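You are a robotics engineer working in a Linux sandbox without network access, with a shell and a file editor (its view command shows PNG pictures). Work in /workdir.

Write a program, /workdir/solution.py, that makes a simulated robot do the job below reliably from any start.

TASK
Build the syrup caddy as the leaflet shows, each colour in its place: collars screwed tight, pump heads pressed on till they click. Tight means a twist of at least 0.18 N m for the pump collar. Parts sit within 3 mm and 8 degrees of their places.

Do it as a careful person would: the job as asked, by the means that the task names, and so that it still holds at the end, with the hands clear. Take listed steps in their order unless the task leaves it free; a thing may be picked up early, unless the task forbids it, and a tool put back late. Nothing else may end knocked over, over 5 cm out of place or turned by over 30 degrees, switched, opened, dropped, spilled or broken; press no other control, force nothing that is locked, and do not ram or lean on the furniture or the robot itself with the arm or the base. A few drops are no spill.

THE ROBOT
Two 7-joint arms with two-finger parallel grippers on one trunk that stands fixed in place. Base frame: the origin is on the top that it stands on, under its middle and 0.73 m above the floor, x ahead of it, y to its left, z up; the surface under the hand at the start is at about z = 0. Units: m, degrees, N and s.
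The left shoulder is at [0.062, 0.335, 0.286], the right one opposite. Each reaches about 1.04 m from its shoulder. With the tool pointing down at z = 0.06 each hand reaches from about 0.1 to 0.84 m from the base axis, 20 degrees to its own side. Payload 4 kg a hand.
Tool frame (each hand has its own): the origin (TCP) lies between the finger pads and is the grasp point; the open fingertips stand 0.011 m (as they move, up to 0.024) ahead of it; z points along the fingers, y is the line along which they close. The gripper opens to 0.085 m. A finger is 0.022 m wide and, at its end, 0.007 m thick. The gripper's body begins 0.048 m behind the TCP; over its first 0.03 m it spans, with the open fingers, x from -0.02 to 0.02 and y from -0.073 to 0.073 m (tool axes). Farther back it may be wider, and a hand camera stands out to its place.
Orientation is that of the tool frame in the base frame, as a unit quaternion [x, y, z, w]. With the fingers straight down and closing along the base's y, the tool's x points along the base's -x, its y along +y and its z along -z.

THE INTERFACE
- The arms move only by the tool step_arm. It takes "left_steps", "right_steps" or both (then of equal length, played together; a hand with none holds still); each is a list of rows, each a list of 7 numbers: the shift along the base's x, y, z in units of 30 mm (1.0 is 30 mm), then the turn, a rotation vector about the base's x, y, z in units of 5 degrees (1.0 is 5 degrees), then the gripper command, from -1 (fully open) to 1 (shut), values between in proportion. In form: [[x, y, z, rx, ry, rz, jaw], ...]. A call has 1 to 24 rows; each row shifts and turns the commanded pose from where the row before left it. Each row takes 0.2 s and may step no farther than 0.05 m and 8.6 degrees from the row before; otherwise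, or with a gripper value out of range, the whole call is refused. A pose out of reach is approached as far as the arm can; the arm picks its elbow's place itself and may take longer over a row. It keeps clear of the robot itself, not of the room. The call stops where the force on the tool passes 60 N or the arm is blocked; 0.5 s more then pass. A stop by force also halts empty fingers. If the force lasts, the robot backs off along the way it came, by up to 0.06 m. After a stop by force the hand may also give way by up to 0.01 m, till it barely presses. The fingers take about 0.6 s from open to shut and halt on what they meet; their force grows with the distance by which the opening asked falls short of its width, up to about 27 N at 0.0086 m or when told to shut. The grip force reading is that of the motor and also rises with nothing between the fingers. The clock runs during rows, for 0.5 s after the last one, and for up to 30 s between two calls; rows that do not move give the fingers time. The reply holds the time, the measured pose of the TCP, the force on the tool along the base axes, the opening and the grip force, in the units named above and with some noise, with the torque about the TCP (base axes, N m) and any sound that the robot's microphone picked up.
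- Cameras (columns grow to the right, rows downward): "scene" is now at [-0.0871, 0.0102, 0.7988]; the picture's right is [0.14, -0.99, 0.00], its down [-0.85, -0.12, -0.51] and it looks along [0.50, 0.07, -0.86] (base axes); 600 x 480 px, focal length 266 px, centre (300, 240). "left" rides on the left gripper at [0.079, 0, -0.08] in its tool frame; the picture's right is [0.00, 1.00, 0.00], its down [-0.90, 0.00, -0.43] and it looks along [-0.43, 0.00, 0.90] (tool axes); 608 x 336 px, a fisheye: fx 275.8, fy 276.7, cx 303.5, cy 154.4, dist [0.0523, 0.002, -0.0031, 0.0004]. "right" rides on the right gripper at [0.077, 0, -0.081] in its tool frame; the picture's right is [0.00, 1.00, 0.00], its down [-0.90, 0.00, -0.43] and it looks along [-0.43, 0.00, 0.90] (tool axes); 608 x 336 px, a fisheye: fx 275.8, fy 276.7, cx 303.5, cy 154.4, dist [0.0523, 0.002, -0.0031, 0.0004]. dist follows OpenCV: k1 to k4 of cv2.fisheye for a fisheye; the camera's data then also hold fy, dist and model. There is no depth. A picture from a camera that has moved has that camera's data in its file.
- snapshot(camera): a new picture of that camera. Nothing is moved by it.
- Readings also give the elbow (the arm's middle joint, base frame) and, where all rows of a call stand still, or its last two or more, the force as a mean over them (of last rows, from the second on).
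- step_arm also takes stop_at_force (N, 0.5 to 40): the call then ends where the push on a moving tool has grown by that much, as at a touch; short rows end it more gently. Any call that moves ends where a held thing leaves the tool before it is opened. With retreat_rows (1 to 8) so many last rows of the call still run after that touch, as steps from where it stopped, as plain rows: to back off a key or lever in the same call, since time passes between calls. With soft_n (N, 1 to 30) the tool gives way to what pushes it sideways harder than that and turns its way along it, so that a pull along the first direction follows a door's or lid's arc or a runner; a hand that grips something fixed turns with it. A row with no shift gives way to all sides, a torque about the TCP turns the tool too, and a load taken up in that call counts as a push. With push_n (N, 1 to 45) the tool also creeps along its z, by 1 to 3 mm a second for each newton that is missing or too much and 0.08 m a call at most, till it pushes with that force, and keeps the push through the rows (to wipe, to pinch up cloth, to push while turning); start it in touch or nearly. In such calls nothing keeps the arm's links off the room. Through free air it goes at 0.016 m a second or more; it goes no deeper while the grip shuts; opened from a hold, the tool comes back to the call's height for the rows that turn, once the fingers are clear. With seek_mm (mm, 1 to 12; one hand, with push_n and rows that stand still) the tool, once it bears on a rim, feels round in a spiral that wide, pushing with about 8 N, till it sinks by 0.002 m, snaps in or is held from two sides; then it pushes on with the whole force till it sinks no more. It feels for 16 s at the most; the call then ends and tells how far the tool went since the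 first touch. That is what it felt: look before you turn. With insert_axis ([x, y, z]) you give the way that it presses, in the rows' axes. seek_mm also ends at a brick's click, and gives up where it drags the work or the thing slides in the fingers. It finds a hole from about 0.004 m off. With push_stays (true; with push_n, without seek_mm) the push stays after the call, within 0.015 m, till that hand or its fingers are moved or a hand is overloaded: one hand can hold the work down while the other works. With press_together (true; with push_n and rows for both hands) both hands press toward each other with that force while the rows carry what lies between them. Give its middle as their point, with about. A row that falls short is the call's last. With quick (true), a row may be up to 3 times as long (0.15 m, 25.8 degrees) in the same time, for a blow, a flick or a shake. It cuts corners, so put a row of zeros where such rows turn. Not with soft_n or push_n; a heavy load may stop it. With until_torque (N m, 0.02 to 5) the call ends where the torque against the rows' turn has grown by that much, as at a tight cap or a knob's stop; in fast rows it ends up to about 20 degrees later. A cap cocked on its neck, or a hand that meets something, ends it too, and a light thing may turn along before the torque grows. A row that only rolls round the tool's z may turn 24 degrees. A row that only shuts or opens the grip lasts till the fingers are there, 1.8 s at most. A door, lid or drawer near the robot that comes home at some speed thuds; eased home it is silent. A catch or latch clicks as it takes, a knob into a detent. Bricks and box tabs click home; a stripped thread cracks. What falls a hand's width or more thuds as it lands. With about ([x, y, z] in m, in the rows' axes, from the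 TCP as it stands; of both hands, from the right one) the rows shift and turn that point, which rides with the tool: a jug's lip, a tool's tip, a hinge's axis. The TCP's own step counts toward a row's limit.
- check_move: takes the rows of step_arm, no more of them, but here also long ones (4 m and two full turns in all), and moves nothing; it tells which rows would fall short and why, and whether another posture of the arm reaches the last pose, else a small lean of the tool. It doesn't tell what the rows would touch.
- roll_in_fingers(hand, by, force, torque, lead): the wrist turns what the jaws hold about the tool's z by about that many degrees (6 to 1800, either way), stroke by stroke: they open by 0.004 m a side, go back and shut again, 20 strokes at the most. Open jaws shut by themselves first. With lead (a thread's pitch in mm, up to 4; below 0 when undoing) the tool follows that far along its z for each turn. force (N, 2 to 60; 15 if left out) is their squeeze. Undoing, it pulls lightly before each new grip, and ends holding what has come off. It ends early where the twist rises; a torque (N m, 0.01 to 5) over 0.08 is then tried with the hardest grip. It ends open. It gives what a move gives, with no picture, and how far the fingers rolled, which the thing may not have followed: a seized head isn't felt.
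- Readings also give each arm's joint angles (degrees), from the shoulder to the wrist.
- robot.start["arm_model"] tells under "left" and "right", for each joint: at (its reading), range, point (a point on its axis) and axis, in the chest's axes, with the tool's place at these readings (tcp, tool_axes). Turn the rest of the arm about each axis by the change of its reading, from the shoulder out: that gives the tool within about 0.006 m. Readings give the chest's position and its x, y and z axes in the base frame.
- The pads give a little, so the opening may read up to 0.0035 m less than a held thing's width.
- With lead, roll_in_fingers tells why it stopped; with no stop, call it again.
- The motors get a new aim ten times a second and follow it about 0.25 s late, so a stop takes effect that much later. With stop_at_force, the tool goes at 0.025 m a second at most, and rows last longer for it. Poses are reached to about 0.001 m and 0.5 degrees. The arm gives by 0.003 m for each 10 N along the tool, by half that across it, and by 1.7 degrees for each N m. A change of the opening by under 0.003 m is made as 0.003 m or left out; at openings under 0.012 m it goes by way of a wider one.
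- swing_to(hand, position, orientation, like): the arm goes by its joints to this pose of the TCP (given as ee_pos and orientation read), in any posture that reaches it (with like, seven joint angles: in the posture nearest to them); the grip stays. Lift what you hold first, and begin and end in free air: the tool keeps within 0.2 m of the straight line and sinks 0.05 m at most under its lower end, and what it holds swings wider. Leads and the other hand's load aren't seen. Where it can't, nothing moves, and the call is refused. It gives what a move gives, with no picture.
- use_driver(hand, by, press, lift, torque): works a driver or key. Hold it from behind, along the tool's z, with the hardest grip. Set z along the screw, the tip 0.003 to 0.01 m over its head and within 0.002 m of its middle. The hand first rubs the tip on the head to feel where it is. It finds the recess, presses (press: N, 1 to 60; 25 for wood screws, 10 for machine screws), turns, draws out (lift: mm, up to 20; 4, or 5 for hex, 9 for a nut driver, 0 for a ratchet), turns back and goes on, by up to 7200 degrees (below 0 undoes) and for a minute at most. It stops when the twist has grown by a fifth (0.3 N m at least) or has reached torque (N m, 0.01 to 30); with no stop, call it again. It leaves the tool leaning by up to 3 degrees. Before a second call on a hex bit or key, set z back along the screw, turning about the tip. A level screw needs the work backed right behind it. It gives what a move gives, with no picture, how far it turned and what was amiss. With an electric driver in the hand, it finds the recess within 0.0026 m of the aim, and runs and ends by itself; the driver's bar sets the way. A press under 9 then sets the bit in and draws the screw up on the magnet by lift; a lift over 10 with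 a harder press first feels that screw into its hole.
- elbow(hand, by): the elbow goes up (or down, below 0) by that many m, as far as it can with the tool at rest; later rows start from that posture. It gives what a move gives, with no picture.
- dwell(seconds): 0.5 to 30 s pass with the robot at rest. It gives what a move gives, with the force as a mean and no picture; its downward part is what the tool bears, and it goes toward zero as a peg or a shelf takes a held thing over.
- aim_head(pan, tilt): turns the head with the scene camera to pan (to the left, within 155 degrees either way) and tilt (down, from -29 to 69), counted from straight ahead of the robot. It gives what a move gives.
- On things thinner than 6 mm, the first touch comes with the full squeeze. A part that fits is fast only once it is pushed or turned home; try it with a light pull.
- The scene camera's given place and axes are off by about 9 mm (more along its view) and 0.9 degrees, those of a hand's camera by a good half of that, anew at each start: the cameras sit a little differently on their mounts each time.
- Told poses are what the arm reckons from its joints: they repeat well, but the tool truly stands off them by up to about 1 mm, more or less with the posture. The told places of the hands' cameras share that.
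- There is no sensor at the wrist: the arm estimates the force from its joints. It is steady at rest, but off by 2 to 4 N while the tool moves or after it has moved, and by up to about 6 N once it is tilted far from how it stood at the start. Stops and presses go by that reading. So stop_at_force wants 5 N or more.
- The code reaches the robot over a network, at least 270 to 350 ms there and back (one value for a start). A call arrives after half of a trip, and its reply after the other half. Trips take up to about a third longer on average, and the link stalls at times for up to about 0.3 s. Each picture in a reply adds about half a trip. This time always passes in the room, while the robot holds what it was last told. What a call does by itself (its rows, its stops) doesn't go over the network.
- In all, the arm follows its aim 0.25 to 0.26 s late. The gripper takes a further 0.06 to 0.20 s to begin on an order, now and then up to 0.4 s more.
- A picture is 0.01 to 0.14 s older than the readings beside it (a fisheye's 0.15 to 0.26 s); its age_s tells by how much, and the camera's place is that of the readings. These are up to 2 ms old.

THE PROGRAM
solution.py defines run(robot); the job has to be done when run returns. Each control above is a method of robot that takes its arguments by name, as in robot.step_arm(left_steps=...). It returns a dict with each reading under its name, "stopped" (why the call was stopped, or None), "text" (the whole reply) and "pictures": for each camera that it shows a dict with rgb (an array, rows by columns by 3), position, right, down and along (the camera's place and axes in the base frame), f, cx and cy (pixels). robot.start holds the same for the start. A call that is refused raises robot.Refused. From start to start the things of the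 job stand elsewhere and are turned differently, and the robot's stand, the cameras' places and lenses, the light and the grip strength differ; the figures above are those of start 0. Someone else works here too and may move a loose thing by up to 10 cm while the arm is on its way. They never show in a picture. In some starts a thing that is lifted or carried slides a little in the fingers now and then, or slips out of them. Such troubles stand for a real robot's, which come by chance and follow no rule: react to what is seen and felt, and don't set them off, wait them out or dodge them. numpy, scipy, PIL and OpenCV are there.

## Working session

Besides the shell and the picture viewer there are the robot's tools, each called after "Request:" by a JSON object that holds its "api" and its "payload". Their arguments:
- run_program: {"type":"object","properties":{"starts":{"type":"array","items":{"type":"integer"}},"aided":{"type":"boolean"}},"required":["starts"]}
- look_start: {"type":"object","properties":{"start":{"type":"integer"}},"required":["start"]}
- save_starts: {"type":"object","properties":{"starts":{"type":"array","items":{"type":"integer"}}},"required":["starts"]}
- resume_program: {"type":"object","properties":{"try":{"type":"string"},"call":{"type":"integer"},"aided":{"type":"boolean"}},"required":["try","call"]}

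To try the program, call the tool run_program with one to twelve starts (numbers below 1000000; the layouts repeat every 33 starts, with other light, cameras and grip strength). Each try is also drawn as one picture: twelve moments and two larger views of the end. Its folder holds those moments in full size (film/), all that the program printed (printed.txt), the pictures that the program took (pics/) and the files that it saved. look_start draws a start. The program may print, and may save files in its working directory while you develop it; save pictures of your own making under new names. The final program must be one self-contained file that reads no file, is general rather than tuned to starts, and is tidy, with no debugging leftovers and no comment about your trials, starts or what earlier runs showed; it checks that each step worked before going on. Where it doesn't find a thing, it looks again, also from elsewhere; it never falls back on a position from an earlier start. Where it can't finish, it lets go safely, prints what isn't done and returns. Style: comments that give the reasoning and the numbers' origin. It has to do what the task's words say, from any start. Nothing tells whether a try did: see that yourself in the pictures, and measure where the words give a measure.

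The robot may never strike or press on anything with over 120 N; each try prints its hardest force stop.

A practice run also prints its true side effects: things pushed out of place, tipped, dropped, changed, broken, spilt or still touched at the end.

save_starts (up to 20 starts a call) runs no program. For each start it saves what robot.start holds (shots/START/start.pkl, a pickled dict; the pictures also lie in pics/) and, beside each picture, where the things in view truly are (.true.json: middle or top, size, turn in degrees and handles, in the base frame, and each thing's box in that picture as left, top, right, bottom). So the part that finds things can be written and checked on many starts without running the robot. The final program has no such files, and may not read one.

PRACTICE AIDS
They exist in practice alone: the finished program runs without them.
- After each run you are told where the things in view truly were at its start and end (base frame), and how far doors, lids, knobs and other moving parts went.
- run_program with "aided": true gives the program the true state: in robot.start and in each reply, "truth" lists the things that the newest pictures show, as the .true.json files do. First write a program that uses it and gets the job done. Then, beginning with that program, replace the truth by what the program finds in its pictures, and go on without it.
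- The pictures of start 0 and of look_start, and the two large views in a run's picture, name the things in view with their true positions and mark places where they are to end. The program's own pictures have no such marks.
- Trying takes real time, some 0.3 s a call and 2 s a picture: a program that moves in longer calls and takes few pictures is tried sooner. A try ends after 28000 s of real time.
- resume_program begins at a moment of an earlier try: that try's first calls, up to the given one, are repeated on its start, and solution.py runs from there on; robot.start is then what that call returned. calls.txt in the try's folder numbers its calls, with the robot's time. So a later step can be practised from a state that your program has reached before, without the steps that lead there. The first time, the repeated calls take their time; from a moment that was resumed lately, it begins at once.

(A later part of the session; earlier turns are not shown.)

```bash
cd /workdir; cat tmp/new/p7_job.py | sed -n 340,680p
```

```text
                arm.line(tool @ shift(z=grasp.feel), step=0.001, stop_at_force=5)
            arm.grip(0)
            # The pads give by up to 3.5 mm. A bottle is 4 mm narrower below its shoulder, a slanting plate wider.
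            least, most = {'bottle': (-8, 3), 'plate': (-4, 5)}.get(part.kind, (-4, 3))
            if not max(grasp.width + least * MM, MM) < arm.opening < grasp.width + most * MM:
                raise Trouble(f"the fingers didn't close on the {part} as they should")
        except Trouble:
            arm.grip(grasp.width + GAP)
            arm.go(start, within=10 * MM, step=0.015)
            raise
        # The pads have centred the part; along them it is still where it was seen.
        off = carry(inverse(tool), arm.tool[:3, 3]) * (1, 0, 1)
        arm.held, arm.grasp, arm.width = part, grasp.pose @ shift(*off), arm.opening
        arm.mishaps, arm.astray, part.sure = 0, False, True

    def let_go(self, arm):
        part, arm.held = arm.held, None
        self.lose(part)
        arm.grip(max(arm.width, 6 * MM) + GAP)
        arm.go(arm.tool @ shift(z=-BACK), within=5 * MM, step=0.015)
        part.sure = True

    def hover(self, arm, pose):
        """Brings the held part to a pose and returns a picture from there. If it has slid, that is put right first."""
        for _ in range(3):
            self.come_over(arm, pose @ arm.grasp)
            view = self.measure_held(arm)
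            distance, angle = apart(arm.held.pose, pose)
            if distance < 6 * MM and angle < 6:
                break
        return view

    def lower(self, arm, pose, depth, force):
        """Lowers the held part over the last `depth` to a pose, or till it touches."""
        tool = pose @ arm.grasp
        arm.go(moved(tool, (depth + 6 * MM) * UP), within=MM, step=0.006, stop_at_force=12)
        # A push on a chamfer shifts the part toward the hole, so the next one may get further.
        for _ in range(3):
            before = arm.tool[2, 3]
            stopped = arm.line(moved(tool, -3 * MM * UP), step=0.0025, stop_at_force=force)['stopped']
            if not stopped or before - arm.tool[2, 3] < MM or (arm.tool - tool)[2, 3] < 4 * MM:
                break

    def insert(self, arm, pose, building):
        """Puts the held part into or onto its counterpart and lets go. On a miss it feels round, then looks again."""
        part = arm.held
        depth, short = DEPTH[part.kind] * MM, SHORT[part.kind] * MM
        rest = THREAD * UP * (part.kind == 'collar')
        for spiral in (4, 6):
            view = self.hover(arm, moved(pose, rest + (depth + HOVER[part.kind] * MM) * UP))
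            if building:
                pose = nearest_alike(part.kind, self.measure_seat(part, view), pose)
            aim = moved(pose, rest)
            self.lower(arm, aim, depth, 6 if part.kind == 'head' else PUSH[part.kind])
            felt = False
            if part.kind == 'head' or (part.pose - aim)[2, 3] > short:
                reply = arm.feel_in(PUSH[part.kind], spiral)
                part.fast, felt = 'snap' in str(reply.get('heard')), 'sank' in (reply['stopped'] or '')
            # Where the hand felt it go in, the part may be as much lower as it can slide in the fingers unseen.
            if part.fast or (part.pose - aim)[2, 3] < short + UNSEEN * felt or part.kind == 'head' and self.sticks(arm):
                self.let_go(arm)
                part.pose = aim
                return
            arm.go(moved(aim @ arm.grasp, (depth + 8 * MM) * UP), within=10 * MM, step=0.006)
        arm.mishaps += 1
        if building:
            self.lose(self.world.caddy)
        raise Trouble(f"the {part} doesn't go in")

    def sticks(self, arm):
        """Whether a head that stopped high is on its stem all the same. If so, the bottle follows a short lift."""
        start, lift = arm.tool, (DEPTH['head'] + 2) * MM * UP
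        arm.go(moved(start, lift), within=2 * MM, step=0.003)
        view = arm.look()
        view.cover(arm.held)
        below = [self.part_at(kind, arm.held) for kind in ('bottle', 'collar')]
        screens = self.world.screens(arm.held, self.part_at('pump', arm.held), *below)
        stayed, rose = (sum(fit(part, moved(part.pose, by), [view], screens, (1, 1, 1, 1, 1, 1), (3, 3, 2, 2))[1]
                            for part in below) for by in (0 * lift, lift))
        if rose > stayed:
            arm.line(start, step=0.002, stop_at_force=8)
        return rose > stayed

    def press_head(self, arm, head):
        """Presses a head that sits loose on its stem with the shut fingertips, which can't slide as a grip does."""
        tools = spins(head.pose, 24) @ tool_pose(0, 0, 0.023 + 0.024)  # the head's height and the fingertips' reach
        tool = tools[self.planner.rate(arm, head, moved(tools, 0.01 * UP), np.zeros(len(tools))).argmin()]
        arm.make_ready(0)
        self.come_over(arm, moved(tool, 0.02 * UP))
        reply = arm.line(moved(tool, -0.014 * UP), step=0.002, stop_at_force=34)
        head.fast = 'snap' in str(reply.get('heard'))
        # The snap may have gone unheard; but a head that bears this push at its place is on.
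        head.fast |= bool(reply['stopped']) and (arm.tool - tool)[2, 3] < 2.5 * MM
        arm.go(moved(tool, BACK * UP), within=5 * MM, step=0.015)
        if not head.fast:
            raise Trouble(f"the {head} doesn't snap on")

    def tighten(self, arm, collar):
        """Rolls the collar down its thread till the wrist feels the twist."""
        tools = spins(collar.pose, 24) @ grasps_of('collar')[0].pose
        joints, room = arm.chain.solve(tools)
        tool = tools[np.argmin(np.abs(joints[:, 6]) + 9 * (room < 5))]      # each stroke turns the wrist by 120 degrees
        arm.make_ready(36 * MM + GAP)
        self.come_over(arm, tool @ shift(z=-BACK))
        view = self.look(arm)
        pose, share = fit(collar, collar.pose, [view], self.world.screens(collar), (2, 2, 1, 1, 1, 1), (5, 3, 2, 2))
        if share < 0.2:
            collar.sure = False
            raise Trouble("the collar isn't on its neck")
        tool[:2, 3] = pose[:2, 3]
        arm.go(tool @ shift(z=-BACK), within=MM)
        arm.go(tool, within=MM, step=0.004, stop_at_force=9)
        rolled = 0.0
        while rolled < 2200 and not collar.fast:
            reply = arm.call('roll_in_fingers', hand=arm.name, by=1200, force=20, torque=TIGHT, lead=3)
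            rolled, collar.fast = rolled + max(reply['fingers rolled'], 100), 'torque' in (reply['stopped'] or '')
        self.lose(collar)
        arm.go(arm.tool @ shift(z=-BACK), within=5 * MM, step=0.015)
        if not collar.fast:
            raise Trouble("the collar doesn't get tight")
        collar.pose, collar.sure = self.world.caddy.pose @ collar.seat, True

    def set_down(self, arm, pose):
        part = arm.held
        if in_holder(part, pose):
            self.insert(arm, pose, False)
        else:
            self.hover(arm, moved(pose, 0.03 * UP))
            self.lower(arm, pose, 4 * MM, 6)
            if (part.pose - pose)[2, 3] > 8 * MM:
                raise Trouble(f'something is in the way of the {part}')
            self.let_go(arm)
            part.pose = pose
        self.look(arm)

    def get_rid(self, arm):
        """Frees the hand: on a stage if that can be done, else by laying the part down however it is held."""
        part = arm.held
        try:
            arm.rise()
            if not arm.astray:
                self.measure_held(arm)
                self.set_down(arm, self.planner.to_go_on(arm, afresh=True)[1])
        except Trouble as trouble:
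            print(f'While freeing the hand: {trouble}.')
        if arm.held is not None:
            tool = self.planner.to_be_rid(arm)
            self.come_over(arm, moved(tool, 0.04 * UP))
            arm.line(moved(tool, -0.01 * UP), step=0.0025, stop_at_force=7)
            self.let_go(arm)
            part.sure = False

    def hand_over(self, giver, grasp):
        part, taker = giver.held, giver.other
        pose = self.planner.meeting(giver, grasp)
        taker.rest()
        giver.rise()
        giver.travel(pose @ giver.grasp)
        self.measure_held(giver)
        tool = part.pose @ grasp.pose
        taker.make_ready(grasp.width + GAP)
        taker.travel(tool @ shift(z=-1.5 * BACK))
        self.take(taker, part, grasp, tool)
        self.let_go(giver)
        giver.go(giver.tool @ shift(z=-0.5 * BACK), within=10 * MM)
        giver.rest()
        self.measure_held(taker)

    def is_at_place(self, part, high=0.0):
        """Whether the part is in or on its counterpart, or up to `high` above that.

        There it is held to a millimetre or so; the 5 mm and 10 degrees only allow for the pictures' error.
        """
        goal = self.world.caddy.pose @ part.seat
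        goal = moved(goal, np.clip((part.pose - goal)[2, 3], 0, high) * UP)
        distance, angle = apart(nearest_alike('collar' if part.kind == 'head' else part.kind, part.pose, goal), goal)
        return distance < 5 * MM and angle < 10 and not self.holder_of(part)

    def bring(self, part):
        """Takes the part and gets it to its place, if need be by way of a stage or of the other hand."""
        if not self.holder_of(part):
            # One that stands in a tube or stand has no better place to wait.
            others = [other for other in self.loose() if other is not part and not in_holder(other, other.pose)]
            other = self.planner.in_the_way(part, others)
            if other is not None:
                self.get_rid(self.pick(other))
        for _ in range(5):
            arm = self.holder_of(part) or self.pick(part)
            self.find_missing()
            way, target = self.planner.to_go_on(arm)
            if way == 'build':
                self.insert(arm, target, True)
                return arm
            (self.hand_over if way == 'pass' else self.set_down)(arm, target)
        raise Trouble(f"the {part} doesn't get to its place")

    def check(self, part, view):
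        """Measures a part that has been let go at its place."""
        before = self.world.caddy.pose
        self.measure_seat(part, view)
        if not part.built:      # it may have dragged the caddy along
            part.pose = self.world.caddy.pose @ inverse(before) @ part.pose
        if part.kind == 'head':
            part.pose = turned_to_spout(part, self.world.views[part.since:], self.world.screens(part))
        shown = Thing('pump', 'white', shape=part.shape[3:]) if part.kind == 'pump' else part
        pose, share = fit(shown, part.pose, [view], self.world.screens(part), (2, 2, 1, 2, 2, 6), (5, 3, 2, 2))
        seen = share > (0.25 if part.kind in LOOSE else 0.4)        # the fingers hide much of a collar or head
        if seen:
            part.pose = pose
        if not seen or not self.is_at_place(part, 0.0 if part.fast else LOOSE.get(part.kind, 0.0)):
            part.sure = False
            raise Trouble(f"the {part} doesn't seem to sit right")

    def aim_spout(self, arm, head):
        """Turns a head on its stem till the spout points over the slot."""
        goal = self.world.caddy.pose @ head.seat
        goal[:3, 3] = head.pose[:3, 3]
        grasps = [grasp for grasp in grasps_of('head') if grasp.style[:2] == (0, 0)]
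        tools, widths = np.array([grasp.pose for grasp in grasps]), np.array([grasp.width for grasp in grasps])
        costs = sum(self.planner.rate(arm, head, pose @ tools, widths) for pose in (head.pose, goal))
        grasp = grasps[np.argmin(costs + [grasp.cost for grasp in grasps])]
        arm.make_ready(grasp.width + GAP)
        self.come_over(arm, head.pose @ grasp.pose @ shift(z=-BACK))
        self.take(arm, head, grasp, head.pose @ grasp.pose)
        try:
            arm.go(goal @ grasp.pose)
        finally:
            self.let_go(arm)

    def build_in(self, part):
        """Goes on from wherever the part is now."""
        self.find_missing()
        arm = self.lookers(self.world.caddy.pose[1, 3])[0]
        if not self.is_at_place(part, LOOSE.get(part.kind, 0.0)):
            arm = self.bring(part)
            self.check(part, self.look(arm))
        part.fast &= self.is_at_place(part)
        if part.kind in LOOSE and not part.fast:
            (self.tighten if part.kind == 'collar' else self.press_head)(arm, part)
            self.check(part, self.look(arm))
        if part.kind == 'head' and apart(part.pose, self.world.caddy.pose @ part.seat)[1] > 5:
            self.aim_spout(arm, part)
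            self.check(part, self.look(arm))
            return
        part.built = True

    def review(self):
        """Looks at the finished caddy from three sides; a part that doesn't show at its place counts as not built."""
        world, first = self.world, len(self.world.views)
        self.look_at(world.caddy.pose[:3, 3] + 0.07 * UP)
        views = world.views[first:]
        for part in self.parts if views else ():
            if part.kind != 'pump':     # little shows of a pump, but its head sits on it
                share = max(fit(part, part.pose, [view], world.screens(part), (3, 3, 1, 1, 1, 3), (5, 3, 2, 2))[1]
                            for view in views)
                if share < 0.15:
                    part.built, part.sure, part.since = False, False, first
                elif part.kind == 'head':
                    part.pose = turned_to_spout(part, views, world.screens(part))
                    part.built = apart(part.pose, world.caddy.pose @ part.seat)[1] < 7

    def build(self):
        """The leaflet's steps in their order. Within a step the order is free, so a part that is hemmed in can wait."""
        self.learn_room()
        # The middle comes last: while its slot is empty, a plate can pass through it from one arm to the other.
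        queue = [self.parts[first + place] for first in range(0, len(self.parts), 3) for place in (2, 0, 1)]
        tries, reviewed = dict.fromkeys(queue, 0), False
        while not (reviewed and all(part.built for part in queue)):
            waiting = [part for part in queue if not part.built]
            part = waiting[0] if waiting else None
            if part is not None:
                tries[part] += 1
            try:
                for arm in self.arms:
                    if arm.held is not None and (arm.held is not part or arm.mishaps > 1 or arm.astray):
                        self.get_rid(arm)
                if part is None:
                    reviewed = True
                    self.review()
                else:
                    self.build_in(part)
            except Trouble as trouble:
                print(f'Trying again: {trouble}.')
                for arm in self.arms:
                    arm.mishaps += 1
                if isinstance(trouble, NoWay) and part is not None and not self.holder_of(part):
                    queue.sort(key=lambda other: (list(SEATS).index(other.kind), other is part))
                    part.sure, self.planner.bold = False, tries[part] > 1
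            if part is not None and not part.built and tries[part] > 9:
                raise Trouble(f"the {part} couldn't be built in")
            self.planner.bold &= part is not None and not part.built

    def clear_hands(self):
        for arm in sorted(self.arms, key=lambda arm: arm.held is None):
            try:
                if arm.held is not None:
                    self.get_rid(arm)
                arm.rest()
            except Trouble as trouble:
                print(f'While clearing the hands: {trouble}.')


def run(robot):
    job = Job(robot)
    try:
        job.build()
        print('The caddy is built.')
    except Trouble as trouble:
        missing = [f"{part.kind} ({job.part_at('bottle', part).colour})" for part in job.parts if not part.built]
        print(f'Stopped: {trouble}. Not done:', ', '.join(missing) or 'the whole job')
    finally:
        job.clear_hands()
```

```bash
cd /workdir; cat tmp/new/p5_arm.py
```

```text
# ---------------------------------------------------------------------------------------- the arms

MIDDLE = np.array([0.36, 0, 0.36])      # in the air between the arms, where both are at ease


class Chain:
    """An arm's kinematics, in radians. Its joints turn about z and y by turns when it points straight up."""

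    def __init__(self, model, chest):
        self.at = np.radians(model['at'])
        self.limits = np.radians(model['range']).T
        self.points, self.axes = carry(chest, np.array(model['point'])), unit(np.array(model['axis']) @ chest[:3, :3].T)
        tool = shift(*model['tcp'])
        tool[:3, :3] = Rotation.from_matrix(np.transpose(model['tool_axes'])).as_matrix()
        self.tool = chest @ tool
        (self.raised,), (points,), (axes,) = self.forward(np.zeros((1, 7)))
        self.shoulder, self.signs = points[1], np.rint(axes.sum(1))
        self.lengths = np.diff(np.r_[points[1::2, 2], self.raised[2, 3]])      # upper arm, forearm, wrist to TCP

    def forward(self, joints):
        """For rows of joint angles: the tool's poses, and a point on each joint's axis with that axis."""
        pose, points, axes = np.tile(np.eye(4), (len(joints), 1, 1)), [], []
        for point, axis, angles in zip(self.points, self.axes, (joints - self.at).T):
            points.append(pose[:, :3, :3] @ point + pose[:, :3, 3])
            axes.append(pose[:, :3, :3] @ axis)
            pose[:, :3, :3] = pose[:, :3, :3] @ Rotation.from_rotvec(angles[:, None] * axis).as_matrix()
            pose[:, :3, 3] = points[-1] - pose[:, :3, :3] @ point
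        return pose @ self.tool, np.stack(points, 1), np.stack(axes, 1)

    def solve(self, tools):
        """Joint angles for tool poses, with the elbow on top, and by how many degrees they stay within their range."""
        upper, fore, hand = self.lengths
        x, y, z = (tools[:, :3, 3] - hand * tools[:, :3, 2] - self.shoulder).T
        bend = np.arccos(np.clip((x * x + y * y + z * z - upper ** 2 - fore ** 2) / (2 * upper * fore), -1, 1))
        pan = np.arctan2(y, x)
        lift = np.arctan2(np.hypot(x, y), z) - np.arctan2(fore * np.sin(bend), upper + fore * np.cos(bend))
        forearm = Rotation.from_euler('ZY', np.c_[pan, lift + bend]).as_matrix()
        wrist = np.swapaxes(forearm, 1, 2) @ tools[:, :3, :3] @ self.raised[:3, :3].T
        way = np.where(wrist[:, 0, 2] < -0.4 * np.abs(wrist[:, 1, 2]), -1, 1)   # keeps the forearm's roll small
        joints = self.signs * np.c_[pan, lift, 0 * pan, bend, np.arctan2(way * wrist[:, 1, 2], way * wrist[:, 0, 2]),
                                    way * np.arccos(wrist[:, 2, 2].clip(-1, 1)),
                                    np.arctan2(way * wrist[:, 2, 1], -way * wrist[:, 2, 0])]
        for _ in range(4):      # the links' small sideways offsets are left to Newton's method
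            reached, points, axes = self.forward(joints)
            error = np.c_[tools[:, :3, 3] - reached[:, :3, 3],
                          cross(reached[:, :3, :3].swapaxes(1, 2), tools[:, :3, :3].swapaxes(1, 2)).sum(1) / 2]
            rates = np.concatenate([cross(axes, reached[:, None, :3, 3] - points), axes], 2)
            rates[:, 2] = 0
            damped = rates.swapaxes(1, 2) @ rates + 1e-5 * np.eye(6)
            joints = joints + (rates @ np.linalg.solve(damped, error[..., None]))[..., 0]
        # The robot shifts its elbow when a joint nears an end; a straight wrist or elbow makes it swing too.
        room = np.c_[joints - self.limits[0], self.limits[1] - joints, np.abs(joints[:, [3, 5]]) - 0.15].min(1)
        return joints, np.where(norm(error) < MM, np.degrees(room), -90)

    def balls(self, joints):
        """The tool's poses, and balls that fill the arm from the middle of the upper arm to the hand."""
        tools, points, _ = self.forward(joints)
        knots = [points[:, 2], points[:, 3], points[:, 5], tools[:, :3, 3] - 0.18 * tools[:, :3, 2]]
        links = [np.linspace(a, b, count, axis=1) for a, b, count in zip(knots, knots[1:], (4, 8, 4))]
        centres = np.concatenate(links, 1)
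        return tools, np.concatenate([centres, np.full((*centres.shape[:2], 1), 0.05)], 2)


def carry_balls(poses, balls):
    radii = np.broadcast_to(balls[..., 3:], (len(poses), balls.shape[-2], 1))
    return np.concatenate([carry(poses, balls[..., :3]), radii], 2)


def rod(start, end, width):
    """An obstacle in the shape of a round bar; the width is in mm."""
    return Thing('robot', pose=shift(*start) @ inverse(resting(end - start)),
                 shape=[Prism(-width / 2, norm(end - start) / MM + width / 2, width)])


class Arm:
    """One arm with its hand and camera, and the calls that move it."""

    def __init__(self, name, robot, readings, world):
        self.name, self.robot, self.readings, self.world = name, robot, readings, world
        chest = shift(*readings['chest position'])
        chest[:3, :3] = np.transpose(readings['chest axes'])
        self.chain = Chain(readings['arm_model'][name], chest)
        self.side = np.sign(self.chain.shoulder[1])
        self.park = tool_pose(0.35, 0.31 * self.side, 0.66, 180, -35)  # so high that the other arm can work under it
        self.parked = self.outline(self.chain.solve(self.park[None])[0][0])
        self.camera = Camera()
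        self.other = None
        self.random = np.random.default_rng(0)
        self.jaw = -1.0
        self.held = self.grasp = self.width = None      # the part in the hand, the tool's pose in its frame, its width
        self.mishaps = 0                                # how often something went wrong with this grasp
        self.astray = False                             # whether the part has swung round in it, to an unknown pose

    @property
    def tool(self):
        pose = shift(*self.readings[f'{self.name}_ee_pos'])
        pose[:3, :3] = Rotation.from_quat(self.readings[f'{self.name}_orientation']).as_matrix()
        return pose

    @property
    def joints(self):
        return np.radians(self.readings[f'{self.name}_joint angles'])

    @property
    def opening(self):
        return self.readings[f'{self.name}_grip_width']

    def outline(self, joints):
        """The arm and hand in a posture, as obstacles for the other arm."""
        (tool,), (points,), _ = self.chain.forward(joints[None])
        hand = Thing('robot', pose=tool, shape=[Prism(-90, 24, 44, 150), Prism(-180, -75, 160, 100, x=20)])
        knots = [points[1], points[3], points[5], tool[:3, 3] - 0.18 * tool[:3, 2]]
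        return [rod(a, b, 105) for a, b in zip(knots, knots[1:])] + [hand]

    def load(self):
        """Balls in the tool's frame that stand for the hand and for what it holds."""
        balls = hand_balls(self.opening)
        if self.held is None:
            return balls
        corners = carry(inverse(self.grasp), self.held.corners[::3])
        return np.r_[balls, np.c_[corners, np.full(len(corners), 2 * MM)]]

    def call(self, control, **arguments):
        """Runs a control and keeps its readings. Raises if the part in the hand has slipped meanwhile."""
        try:
            reply = getattr(self.robot, control)(**arguments)
        except self.robot.Refused as refusal:
            raise Barred(f'{control} was refused: {refusal}') from None
        self.readings.update(reply)
        if self.held is not None:
            self.held.pose = self.tool @ inverse(self.grasp)
            if self.opening < max(self.width - 5 * MM, 0.15 * self.width) or 'left the' in (reply['stopped'] or ''):
                raise self.after_slip()
        return reply

    def after_slip(self):
        """Shuts the fingers to feel whether they still have the part, and returns the trouble to be raised."""
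        part, self.held = self.held, None
        self.grip(0)
        if self.opening > MM:       # empty fingers read 0, and the thinnest part 3.8 mm
            pads = carry(self.tool, 0.01 * UP)
            if all(thing.distance(pads) > 0.01 for thing in self.world.things if thing is not part):
                self.astray |= self.opening < 0.3 * self.width
                self.held, self.width = part, self.opening
                return Trouble(f'the {part} slid to a narrower place in the fingers')
            self.grip(self.width + GAP)     # they have caught something else, such as the stem under a head
        part.sure, part.since = False, len(self.world.views)
        part.pose = moved(part.pose, -carry(part.pose, part.corners)[:, 2].min() * UP)      # it has fallen
        return Trouble(f'the {part} slipped out of the fingers')

    def rows(self, target, step):
        start = self.tool
        move = target[:3, 3] - start[:3, 3]
        spin = Rotation.from_matrix(target[:3, :3] @ start[:3, :3].T).as_rotvec(degrees=True)
        count = int(max(norm(move) / step, norm(spin) / 6)) + 1
        return [np.r_[move / count / 0.03, spin / count / 5, self.jaw].tolist()] * count

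    def line(self, target, step=0.04, **options):
        """Moves the tool in a straight line, `step` a row. Returns the last reply."""
        rows = self.rows(target, step)
        for first in range(0, len(rows), 24):
            reply = self.call('step_arm', **{f'{self.name}_steps': rows[first:first + 24]}, **options)
            if reply['stopped']:
                break
        return reply

    def go(self, target, within=0.5 * MM, **options):
        """A straight move that has to arrive. Rows count from the last aim, so a second try takes out what is left."""
        for _ in range(3):
            off = target - self.tool
            if norm(off[:3, 3]) < within and np.abs(off).max() < max(0.006, 5 * within):    # 0.006 is 0.35 degrees
                return
            stopped = self.line(target, **options)['stopped']
            if stopped:
                raise Touched(f'the {self.name} hand was stopped: {stopped}')
        if norm(target[:3, 3] - self.tool[:3, 3]) > within + 2 * MM:
            raise Barred(f"the {self.name} hand doesn't get to its place")

    def grip(self, opening):
        self.jaw = float(np.clip(1 - 2 * opening / 0.085, -1, 1))
        self.call('step_arm', **{f'{self.name}_steps': [[0, 0, 0, 0, 0, 0, self.jaw]]})

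    def make_ready(self, opening):
        """Sets the fingers for the next grasp. Before they narrow, they are lifted from whatever they let go."""
        if opening < self.opening - 2 * MM:
            self.rise()
        self.grip(opening)

    def feel_in(self, force, spiral):
        """Feels in a spiral so many mm wide for the hole that the held part has missed, and pushes it in."""
        return self.call('step_arm', **{f'{self.name}_steps': [[0, 0, 0, 0, 0, 0, self.jaw]] * 2},
                         push_n=force, seek_mm=spiral, insert_axis=[0, 0, -1])

    def swing(self, end):
        """Turns the joints evenly to a posture.

        On a long swing the robot may take a way of its own, up to 0.2 m aside. Close to the leaflet, which is tall
        and light, it is therefore led along in steps of 35 degrees.
        """
        sheet = [thing for thing in self.world.things if thing.kind == 'leaflet']
        close = self.sweep(self.joints, end, sheet).min() < 0.05
        postures = np.linspace(self.joints, end, 2 + close * int(np.degrees(np.abs(end - self.joints).max()) / 35))[1:]
        for joints, tool in zip(np.degrees(postures), self.chain.forward(postures)[0]):
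            stopped = self.call('swing_to', hand=self.name, position=tool[:3, 3].tolist(), like=joints.tolist(),
                                orientation=Rotation.from_matrix(tool[:3, :3]).as_quat().tolist())['stopped']
            if stopped:
                raise Trouble(f'the {self.name} arm was stopped: {stopped}')

    def sweep(self, start, end, obstacles):
        """How far the arm and its load keep from everything along a swing; nothing where the tool would sag."""
        joints = np.linspace(start, end, int(np.degrees(np.abs(end - start).max()) / 3) + 3)
        tools, links = self.chain.balls(joints)
        sag = min(tools[0, 2, 3], tools[-1, 2, 3]) - tools[:, 2, 3].min()
        gaps = self.world.clearance(np.concatenate([links, carry_balls(tools, self.load())], 1), obstacles)
        return gaps if sag < 0.04 else gaps - 1

    def travel(self, target):
        """Swings the tool to a pose in free air, by way of another posture if the direct way is barred.

        The way keeps 20 mm from everything, 10 mm if there is no other, or at least nearly as far as its two ends are.
        """
        (end,), (room,) = self.chain.solve(target[None])
        if room < 0 or self.world.clearance(self.chain.balls(end[None])[1], [])[0] < 0:
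            raise Barred(f"the {self.name} arm can't reach there")
        if np.degrees(np.abs(end - self.joints).max()) < 1:
            return
        obstacles = [thing for thing in self.world.things if thing is not self.held]
        obstacles += self.other.outline(self.other.joints)
        refusals = 0
        for margin, spread in itertools.product((0.02, 0.01), np.r_[0, np.linspace(0.1, 0.8, 200)]):
            legs = [end]
            if spread:
                via = (self.joints + end) / 2 + spread * self.random.normal(size=7) * (1, 0.7, 0, 0.7, 0.3, 0.5, 1)
                legs.insert(0, via.clip(self.chain.limits[0] + 0.1, self.chain.limits[1] - 0.1))
                (tool,), _, _ = self.chain.forward(legs[0][None])
                if (self.raised(tool) - tool)[2, 3] > 5 * MM:       # down there, a lost part may be in the way
                    continue
            gaps = np.concatenate([self.sweep(a, b, obstacles) for a, b in zip([self.joints] + legs, legs)])
            if gaps.min() > max(-0.5, min(margin, gaps[0] - 2 * MM, gaps[-1] - 2 * MM)):
                try:
                    for joints in legs:
                        self.swing(joints)
                    return
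                except Barred:
                    refusals += 1
                    if refusals > 4:
                        raise
        raise Barred(f'no free way for the {self.name} arm')

    def raised(self, tools, balls=None):
        """The tool's poses lifted till the hand and its load pass over all that stands on the top."""
        balls = carry_balls(tools.reshape(-1, 4, 4), self.load() if balls is None else balls)
        lift = (self.world.skyline(self.held) - (balls[..., 2] - balls[..., 3]).min(1)).clip(0)
        return moved(tools, np.outer(lift, UP).reshape(tools.shape[:-2] + (3,)))

    def rise(self, step=0.04):
        """Lifts the hand over everything. Where the robot's own body bars the way, it also moves toward the middle."""
        try:
            self.go(self.raised(self.tool), within=10 * MM, step=step)
        except Barred:
            aside = 0.05 * unit((MIDDLE - self.tool[:3, 3]) * (1, 1, 0))
            self.go(moved(self.raised(self.tool), aside), within=10 * MM, step=0.006, stop_at_force=12)

    def rest(self):
        if np.abs(self.tool - self.park).max() > 0.03:
            self.rise()
            self.travel(self.park)

    def look(self):
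        """Takes a picture. A fisheye's picture is up to 0.26 s old, less than the pause that ends each move."""
        picture = self.robot.snapshot(camera=self.name)['pictures'][self.name]
        view = View(len(self.world.views), picture, self.camera, self.tool, self.opening)
        self.world.views.append(view)
        return view
```

```bash
cd /workdir; cat tmp/new/p6_plan.py
```

```text
# ---------------------------------------------------------------------------------- choosing grasps

BACK = 0.05     # the hand comes in and leaves along its fingers over this distance
GAP = 0.014     # it opens this much wider than the part

STEEPEST = {'bottle': 32, 'pump': 90, 'collar': 47, 'head': 20, 'plate': 61}  # most lean of the hand that builds it in

# Where the pads can hold each kind: height on its axis (mm), width there (mm), turns about the axis, leans away
# from the axis, how far the fingertips reach past that place (mm), and a cost for being less firm. Where a
# frame follows, its z stands in for the axis: a head that is hemmed in can be had by its spout or by its ends.
# A fallen plate is only 4 mm high, so the fingertips are planned to stop short of it and to feel their way on.
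SQUARE, ROUND, ANY_LEAN = range(0, 360, 90), range(0, 360, 15), range(0, 181, 15)
GRIPS = {
    'bottle': [(74, 54, SQUARE, (0, 10, 20, 30, 45), 23, 0.0), (74, 54, SQUARE, (0, 10, 20, 30, 45), 10, 1.0),
               (56, 54, SQUARE, (40, 50, 60, 75, 90), 14, 0.2), (28, 50, SQUARE, (75, 90, 105, 120, 135, 180), 14, 0.4),
               (97, 27.5, ROUND, (0, 10, 20, 30), 5, 1.5), (101, 27.5, ROUND, (40, 50, 60), 5, 2.5)],
    'pump': [(114, 12, ROUND, (0, 15, 30), 10, 0.0), (116, 12, ROUND, (45, 60, 75), 5, 0.2),
             (82, 20, ROUND, (90, 110, 130), 6, 0.4)],
    'collar': [(12, 36, ROUND, (0, 15, 30), 8, 0.0),
               (11, 36, ROUND, (0, 20, 35, 45, 60, 90, 120, 140, 160, 180), 2, 0.6)],
    'head': [(17, 28, ROUND, (0, 15, 30), 11, 0.0), (17, 28, ROUND, (0, 20, 35, 50, 70, 90, 110, 130), 4, 0.8),
             (6, 21.5, ROUND, (180, 160), 4, 0.3), (0, 21.5, ROUND, (90, 105, 120, 140), 6, 0.5),
             (0, 5.5, (0, 180), ANY_LEAN, 2, 2.0, shift(0.028, 0, 0.017) @ turn('x', 90)),
             (17, 7, (0, 180), ANY_LEAN, 3, 3.0, shift(0.028)),
             (0, 23, (0, 180), ANY_LEAN, 4, 2.0, shift(z=0.0115) @ turn('x', 90))],
    'plate': [(26, 46, (90, 270), (0, 20, 25, 30, 35, 42, 50, 60), 8, 0.0), (28, 4, (0, 180), (0, 30), 10, 0.5),
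              (10, 46, (90, 270), (90,), -1, 1.2), (18, 46, (90, 270), (90,), -1, 1.0),
              (18, 46, (90, 270), (70, 110), -5, 2.0), (18, 46, (90, 270), (50, 130), -9, 2.5),
              (10, 46, (90, 270), (140, 160, 180), 8, 1.0),
              *[(0, 36, (90, 270), leans, bite, cost, shift(z=0.018) @ turn('y', 90))
                for leans, bite, cost in (((90,), -1, 1.5), ((70, 110), -5, 2.5), ((50, 130), -9, 3.0),
                                          ((0, 25, 155, 180), 0, 2.0))]],
}


@dataclass(eq=False)
class Grasp:
    pose: np.ndarray    # of the tool, in the part's frame
    width: float
    cost: float = 0.0
    style: tuple = ()   # grasps of one style are alike but for the part's symmetry
    feel: float = 0.0   # how far the fingertips go on from there, unless they touch


def pinches(part):
    """More rows like those of GRIPS: wherever a line along one of the part's axes leaves it squarely at both ends."""
    points, normals = skin_of(part.kind)
    for frame in (turn('z', 90), shift(), turn('x', 90)):
        way, middles = frame[:3, 1], []
        for point in points - 2 * MM * unit(normals):
            line = point + np.outer(np.arange(-70, 70, 0.25) * MM, way)
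            ends = line[part.distance(line) < 0.1 * MM][[0, -1]]
            middle, width = ends.mean(0), round(norm(ends[1] - ends[0]) / MM)
            square = part.distance(ends + np.outer((-3 * MM, 3 * MM), way)).min() > 2.8 * MM
            if square and width < 60 and all(norm(middle - other) > part.reach / 4 for other in middles):
                middles.append(middle)
                for bite, cost in ((6, 3), (2, 4)):
                    lever = norm(middle - part.middle) / 0.02       # far from its middle, the part may swing
                    yield 0, width, (0, 180), ANY_LEAN, bite, cost + lever, shift(*middle) @ frame


@functools.cache
def grasps_of(kind, anyhow=False):
    """All grasps in which only the pads touch the part; with `anyhow`, also those that just serve to fish it out."""
    part, grasps = Thing(kind, pose=shift()), []
    rows = GRIPS[kind] + list(pinches(part) if anyhow else ())
    for row, (height, width, turns, leans, bite, cost, *frame) in enumerate(rows):
        shut, opened = hand_balls(width * MM), hand_balls(width * MM + GAP)
        fingertip = shut[:PAD_BALLS, 2].max() + 3 * MM
        for yaw, lean in itertools.product(turns, sorted({way * lean % 360 for lean in leans for way in (1, -1)})):
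            pose = tool_pose(0, 0, height * MM, yaw, lean) @ shift(z=bite * MM - fingertip)
            pose = frame[0] @ pose if frame else pose
            gaps = [part.distance(carry(pose, balls[:, :3])) - balls[:, 3] for balls in (shut, opened)]
            if gaps[0][:PAD_BALLS].min() > -MM and gaps[0][PAD_BALLS:].min() > 0 and gaps[1].min() > 3 * MM:
                # A spout that points aside hides behind a finger, and from 45 degrees on the finger brushes it.
                aside = np.sin(np.radians(yaw)) ** 2 * (kind == 'head')
                awkward = 0.6 * aside + 1.5 * (aside > 0.4 and height > 13)
                awkward += kind == 'pump' and 280 < lean < 320      # pointing away from the camera, it hides too
                style = row, lean, yaw % (360 // SYMMETRY[kind])
                grasps.append(Grasp(pose, width * MM, cost + awkward, style, (6 - bite) * MM * (bite < 0)))
    return grasps


def spins(pose, count):
    return np.array([pose @ turn('z', 360 * k / count) for k in range(count)])


def ball_gap(a, b):
    return (norm(a[:, None, :3] - b[None, :, :3]) - a[:, None, 3] - b[None, :, 3]).min()


class Planner:
    """Rates the ways to take a part and to get rid of it again. Costs are about 1 for each thing that is awkward."""

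    def __init__(self, world, arms):
        self.world, self.arms = world, arms
        self.failed = []    # tool poses at which something went wrong
        self.bold = False   # whether to plan without a reserve, as nothing was found with it

    def rate(self, arm, part, tools, widths, measured=False):
        """The cost of coming to each tool pose with the part between the fingers; infinite where it can't be done.

        Plans keep 3 mm and 6 degrees in reserve, most of which may be used up once the part has been measured.
        """
        least, least_room = (0.5 * MM, 2) if measured or self.bold or arm.held is part else (3 * MM, 6)
        joints, room = arm.chain.solve(tools)
        tilt = 180 - tilt_of(tools)
        costs = np.full(len(tools), np.inf)
        obstacles = [thing for thing in self.world.things if thing is not part] + arm.other.parked
        for width in set(widths):
            rows = np.flatnonzero((widths == width) & (room > least_room) & (tilt < 80))
            gaps = np.full(len(tools), 0.05)
            shut, opened = hand_balls(width), hand_balls(width + GAP)
            below = (part.corners[:, 2].max() if part.kind in ('bottle', 'pump') else 0.03)
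            stops = [(0, 0, shut), (0, 0, opened), (0.4, 0, opened), (1, 0, opened), (1, 0.4, opened), (1, 1, opened),
                     (0, 0.15, shut), (0, 0.4, shut), (0, 1, shut)]
            for back, up, balls in stops:
                if not len(rows):
                    break
                poses = tools[rows] @ shift(z=-back * BACK)
                lift = (self.world.skyline(part) + (0.02 if back else below - 0.01) - poses[:, 2, 3]).clip(0)
                poses = moved(poses, np.outer(up * lift, UP))
                there, spare = arm.chain.solve(poses)
                room[rows] = np.where(np.abs(there - joints[rows]).max(1) < 1.4, np.minimum(room[rows], spare), -90)
                everything = np.concatenate([carry_balls(poses, balls), arm.chain.balls(there)[1]], 1)
                gaps[rows] = np.minimum(gaps[rows], self.world.clearance(everything, obstacles))
                rows = rows[(gaps[rows] > least) & (room[rows] > least_room)]
            costs[rows] = ((tilt / 35) ** 2 + 1.5 * ramp(gaps, 9 * MM, 3 * MM) ** 2 + 0.3 * ramp(gaps, 0.03, 0.0)
                           + ramp(room, 25, 5) ** 2 + 0.1 * np.abs(joints - arm.joints).max(1))[rows]
        for pose in self.failed:
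            costs += 1.5 * (norm(tools[:, :3, 3] - pose[:3, 3]) < 0.02) * (np.abs(tools - pose).max((1, 2)) < 0.4)
        return costs

    def picks(self, arm, part, pose, anyhow=False):
        """For each style, the best grasp of the part at that pose, with its cost."""
        grasps, best = grasps_of(part.kind, anyhow), {}
        costs = self.rate(arm, part, pose @ np.array([grasp.pose for grasp in grasps]),
                          np.array([grasp.width for grasp in grasps]))
        for cost, grasp in sorted(zip(costs, grasps), key=lambda rated: rated[0]):
            if np.isfinite(cost):
                best.setdefault(grasp.style, (cost + grasp.cost, grasp))
        return list(best.values())

    def places(self, arm, part, grasps, poses):
        """For each grasp, the cost of the best of these poses for the part, and that pose."""
        tools = poses[None] @ np.array([grasp.pose for grasp in grasps]).reshape(-1, 1, 4, 4)
        widths = np.repeat([grasp.width for grasp in grasps], len(poses))
        costs = self.rate(arm, part, tools.reshape(-1, 4, 4), widths).reshape(len(grasps), len(poses))
        return [(row.min(), poses[row.argmin()]) for row in costs]

    def direct(self, arm, part, grasps):
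        """For each grasp, the cost of building the part in with it and the pose that the part then takes."""
        goals = spins(self.world.caddy.pose @ part.seat, SYMMETRY[part.kind])
        steepest = STEEPEST[part.kind] + 5 * (arm.held is part)
        return [(cost if 180 - tilt_of(grasp.pose) <= steepest else np.inf, pose)
                for grasp, (cost, pose) in zip(grasps, self.places(arm, part, grasps, goals))]

    def onward(self, part, pose):
        """The least cost of taking the part from a pose straight to its place."""
        costs = [np.inf]
        for arm in self.arms:
            picks = self.picks(arm, part, pose)
            if picks:
                ends = self.direct(arm, part, [grasp for _, grasp in picks])
                costs += [first + second for (first, _), (second, _) in zip(picks, ends)]
        return min(costs)

    def stages(self, part):
        """Where the part can wait upright for a new grasp: in an empty holder, or on a free spot in the middle."""
        if part.kind in HOLDERS:
            return [spins(foot, SYMMETRY[part.kind]) for foot in self.world.empty_holders(part)]
        return [spins(shift(*spot), 12) for spot in self.free_spots(part)]

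    def free_spots(self, part):
        """A few level spots on the top that are far from everything else."""
        spots = grid(np.arange(0.15, 0.5, 0.02), np.arange(-0.3, 0.31, 0.02), [0.0]).reshape(-1, 3)
        floor = self.world.floor_at(spots[:, None] + Prism(0, 0, 100).corners)
        space = np.min([thing.distance(spots + 0.02 * UP) for thing in self.world.things if thing is not part], 0)
        worth = np.where((np.ptp(floor, axis=1) == 0) & (space > 0.05),
                         space.clip(None, 0.08) * 3 - norm(spots - (0.25, 0, 0)), -9)
        chosen = []
        while len(chosen) < 4 and worth.max() > -9:
            best = worth.argmax()
            chosen.append(spots[best] + floor[best, 0] * UP)
            worth[norm(spots - spots[best]) < 0.07] = -9
        return chosen

    def to_be_rid(self, arm):
        """A tool pose for leaving the held part on a free spot in any way: the one from which it falls least."""
        part, load = arm.held, arm.load()
        turned = np.array([tool_pose(0, 0, 0, yaw, pitch) for yaw in range(0, 360, 30) for pitch in range(-60, 61, 15)])
        balls, corners = carry_balls(turned, load), carry(turned @ inverse(arm.grasp), part.corners)
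        heights = 4 * MM - (balls[..., 2] - balls[..., 3]).min(1)
        falls = heights + corners[..., 2].mean(1)
        spots = self.free_spots(part)
        tools = np.concatenate([moved(turned, spot + np.outer(heights, UP)) for spot in spots] or [turned])
        costs = self.rate(arm, part, tools, np.full(len(tools), arm.width)) + np.resize(falls, len(tools)) / (5 * MM)
        if costs.min() == np.inf:
            raise Trouble(f'there is no place to leave the {part}')
        return tools[costs.argmin()]

    def staged(self, arm, part, grasps, known):
        """For each grasp, the cost of getting the part to its place by way of a stage, and its pose on that stage."""
        best = [(np.inf, None)] * len(grasps)
        for number, poses in enumerate(self.stages(part)):
            ends = self.places(arm, part, grasps, poses)
            if min(cost for cost, _ in ends) < np.inf:
                if number not in known:
                    known[number] = self.onward(part, poses[0])
                best = [min(old, (cost + known[number] + 1.5 + 0.2 * number, pose), key=lambda end: end[0])
                        for old, (cost, pose) in zip(best, ends)]
        return best

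    def cleared(self, arm, part, grasps):
        """For each grasp, the cost of laying the part in the open, where more grasps reach it, and its pose there."""
        poses = []
        for spot, (up, _) in itertools.product(self.free_spots(part)[:2], RESTS[part.kind]):
            rest = resting(up) @ shift(*-part.middle)
            rest = moved(rest, -carry(rest, part.corners)[:, 2].min() * UP)
            poses += [shift(*spot) @ turn('z', yaw) @ rest
                      for yaw in range(0, 360, 30) if norm((spot - part.centre)[:2]) > 0.03]
        return [(cost + 15, pose) for cost, pose in self.places(arm, part, grasps, np.array(poses))] if poses else []

    def handed(self, arm, part, grasps):
        """For each grasp, the cost of passing the part to the other hand, and the grasp that it can take it with."""
        takes = [grasp for grasp in grasps_of(part.kind) if 180 - tilt_of(grasp.pose) <= STEEPEST[part.kind]]
        styles = {grasp.style: grasp for grasp in takes}
        ends = dict(zip(styles, (cost for cost, _ in self.direct(arm.other, part, list(styles.values())))))
        takes.sort(key=lambda take: take.cost + min(ends[take.style], 4))

        def sweep(grasp):
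            """The fingers as they shut, and as they come in open."""
            shut, opened = (hand_balls(width)[:FINGER_BALLS] for width in (grasp.width, grasp.width + GAP))
            poses = np.array([grasp.pose @ shift(z=-back) for back in (0, 0.01, 0.025)])
            return carry_balls(grasp.pose[None], shut)[0], carry_balls(poses, opened).reshape(-1, 4)

        found = []
        for give in grasps:
            holding, leaving = sweep(give)
            best = (np.inf, None)
            for take in takes:
                cost = 4 + take.cost + min(ends[take.style], 4)
                if cost >= best[0]:
                    break
                if angle_between(give.pose[:3, 2], take.pose[:3, 2]) > 85:
                    taking, coming = sweep(take)
                    gap = min(ball_gap(holding, np.r_[taking, coming]), ball_gap(taking, leaving))
                    if gap > MM:
                        best = min(best, (cost + ramp(gap, 4 * MM, MM), take), key=lambda end: end[0])
            found.append(best)
        return found

    def best(self, part, choices, afresh=False):
        """Of (arm, cost so far, grasp) choices, the cheapest (arm, grasp, way on, target); plain ways come first."""
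        known, plans = {}, []
        ways = (('build', self.direct, 3.5), ('stage', functools.partial(self.staged, known=known), 10),
                ('pass', self.handed, 20), ('clear', self.cleared, 0))
        for way, ends_of, good_enough in ways[1:2] if afresh else ways:
            for arm in self.arms:
                own = sorted(((cost, grasp) for who, cost, grasp in choices if who is arm), key=lambda rated: rated[0])
                own = own if way == 'build' else own[:16]
                if own:
                    ends = ends_of(arm, part, [grasp for _, grasp in own])
                    plans += [(first + second, arm, grasp, way, target)
                              for (first, grasp), (second, target) in zip(own, ends)]
            plan = min(plans, key=lambda plan: plan[0], default=(np.inf,))
            if plan[0] < good_enough:
                break
        if not np.isfinite(plan[0]):
            raise NoWay(f'no way was found to get the {part} to its place')
        return plan[1:]

    def to_pick(self, part):
        """The arm and the grasp to take the part with. The last resort is any grasp that gets it out of where it is."""
        try:
            choices = [(arm, *rated) for arm in self.arms for rated in self.picks(arm, part, part.pose)]
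            return self.best(part, choices)[:2]
        except NoWay:
            choices = [(arm, *rated) for arm in self.arms if self.bold
                       for rated in self.picks(arm, part, part.pose, True)]
            if not choices:
                raise
            return min(choices, key=lambda choice: choice[1])[::2]

    def can_take(self, part, without=None):
        """Whether a grasp with the usual reserve gets the part on its way, if need be with another thing gone."""
        world, things, bold = self.world, self.world.things, self.bold
        world.things, self.bold = [thing for thing in things if thing is not without], False
        try:
            return bool(self.to_pick(part))
        except NoWay:
            return False
        finally:
            world.things, self.bold = things, bold

    def in_the_way(self, part, loose):
        """The loose part to set aside first, if any: it lies over this one's place, or keeps the hands from it."""
        there, above = part.placed(self.world.caddy.pose @ part.seat), grid([0], [0], np.arange(0, 0.1, 5 * MM))[0, 0]
        hemmed_in = self.bold and not self.can_take(part)
        for other in sorted(loose, key=lambda other: other.distance(part.centre)):
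            over = there.distance(carry(other.pose, skin_of(other.kind)[0])[:, None] - above).min() < MM
            beside = hemmed_in and norm(other.centre - part.centre) < 0.2       # the hand and its camera span that
            if (over or beside and self.can_take(part, other)) and self.can_take(other):
                return other
        return None

    def to_go_on(self, arm, afresh=False):
        """The way on with the held part and its target; `afresh` asks for a stage, to get a new grasp."""
        return self.best(arm.held, [(arm, 0.0, Grasp(arm.grasp, arm.width))], afresh)[2:]

    def meeting(self, giver, take):
        """A pose for the part in the air at which both arms are at ease and far from each other and from the room."""
        # With its hand level and drawn back, the left arm reaches 0.44 m to the side; the wall has to be well beyond.
        poses = np.tile(shift(*MIDDLE) @ shift(y=min(0, self.world.walls[1] - 0.52)), (3000, 1, 1))
        poses[:, :3, :3] = Rotation.random(len(poses), random_state=0).as_matrix()
        arms, ease, postures = (giver, giver.other), 0, []
        for arm, grasp in zip(arms, (giver.grasp, take.pose)):
            (near, room), (back, spare) = (arm.chain.solve(poses @ grasp @ shift(z=-by)) for by in (0, 1.5 * BACK))
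            room, outward = np.minimum(room, spare), arm.side * (poses @ grasp)[:, 1, 2]
            ease = ease + np.where(room > 8, room.clip(None, 30) / 30 - outward, -99)
            postures.append(np.stack([near, back], 1))
        for k in np.argsort(-ease)[:40]:
            balls = [arm.chain.balls(joints[k])[1] for arm, joints in zip(arms, postures)]
            clear = self.world.clearance(np.concatenate(balls), self.world.things).min()
            if ease[k] > -50 and ball_gap(balls[0][0], balls[1][0]) > 0.05 and clear > 0.03:
                return poses[k]
        raise Trouble('the hands have no place to meet')
```

```bash
cd /workdir; cat dev/surv.py dev/survr.py dev/mk.sh; ls dev; cat dev/raw.py
```

```text
"""survey accuracy over runs' raw pictures: surv.py OUT RUN..."""
from raw import *
out={}
for d in sorted(glob.glob('/workdir/runs/0*_start*')):
    run=d.split('/')[-1]
    if run[:3] not in sys.argv[2:]: continue
    n=int(run.split('start')[1]); t0=time.time()
    j,V=raw_job(run,18)
    out[run]=[(p.kind,p.colour,p.sure,*(err(p,ALLT[n%33]) if p.pose is not None else (np.full(3,99.),99,99,0))) for p in [j.world.caddy]+j.parts],time.time()-t0
pickle.dump(out,open(f'/workdir/tmp/{sys.argv[1]}.pkl','wb'))
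import pickle,sys,numpy as np
for name in sys.argv[1:]:
    O={}
    for n in name.split('+'): O.update(pickle.load(open(f'/workdir/tmp/{n}.pkl','rb')))
    print(name,len(O),'time %.1f'%np.mean([t for _,t in O.values()]))
    for kind in ('caddy','bottle','pump','collar','head','plate'):
        R=[(r,x) for r,(L,_) in O.items() for x in L if x[0]==kind]
        e=np.array([np.linalg.norm(x[3][:2]) for _,x in R]); y=np.array([abs(x[4]) for _,x in R])
        print(' ',kind,'unsure',sum(not x[2] for _,x in R),'xy',np.percentile(e,[50,95,100]).round(1),'yaw',np.percentile(y,[50,95,100]).round(1),[(r[-3:],x[1],round(float(x[4]))) for r,x in R if abs(x[4])>4 and kind=='plate'])
cd /workdir; cat src/p*.py dev/hooks.py $1 > solution.py; python3 -m py_compile solution.py && rm -rf __pycache__; wc -l solution.py
H
L
base.py
cal.py
drop.py
ends.py
ex1.py
ex2.py
ex3.py
ex4.py
ex5.py
exlib.py
held.py
held2.py
hooks.py
kin.py
leaf.py
lost.py
mk.sh
moved.py
near.py
off.py
pics.py
plan.py
quiet.py
raw.py
slid2.py
slides.py
spout.py
sub.py
surv.py
survr.py
swings.py
tilts.py
viz.py
world.py
wrap.py
x1.py
x2.py
x3.py
x4.py
x5.py
"""rebuild views and world from a run's saved pictures (unaided runs have no dump)"""
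from world import *
from world import _R
import json
def raw_job(run,upto=None):
    n=int(run.split('start')[1]); r=_R(); r.start=pickle.load(open('/workdir/shots/%d/start.pkl'%(n%33),'rb'))
    j=Job(r); w=j.world
    mount=shift(0.078,0,-0.08); mount[:3,:3]=Rotation.from_matrix(np.c_[[0,1,0],[-.9,0,-.43],[-.43,0,.9]]).as_matrix()
    pics=[p for p in sorted(glob.glob(f'/workdir/runs/{run}/pics/*.png'),key=lambda p:int(p.split('/')[-1].split('_')[0])) if '/000_' not in p]
    calls=[int(l.split()[0]) for l in open(f'/workdir/runs/{run}/calls.txt') if 'snapshot' in l]
    V=[]
    for i,p in enumerate(pics[:upto]):
        d=json.load(open(p[:-3]+'json')); d['rgb']=np.ascontiguousarray(cv2.imread(p)[...,::-1]); d['dist']=np.array(d['dist'])
        v=View(i,d,j.arms['right' in p].camera,None,0.085); v.tool=v.told@inverse(mount); v.call=calls[i]; V.append(v)
    w.views=V[:18]
    j.survey=lambda arm,aside=0:[v for v in w.views if v.camera is arm.camera]
    j.learn_room()
    return j,V
```

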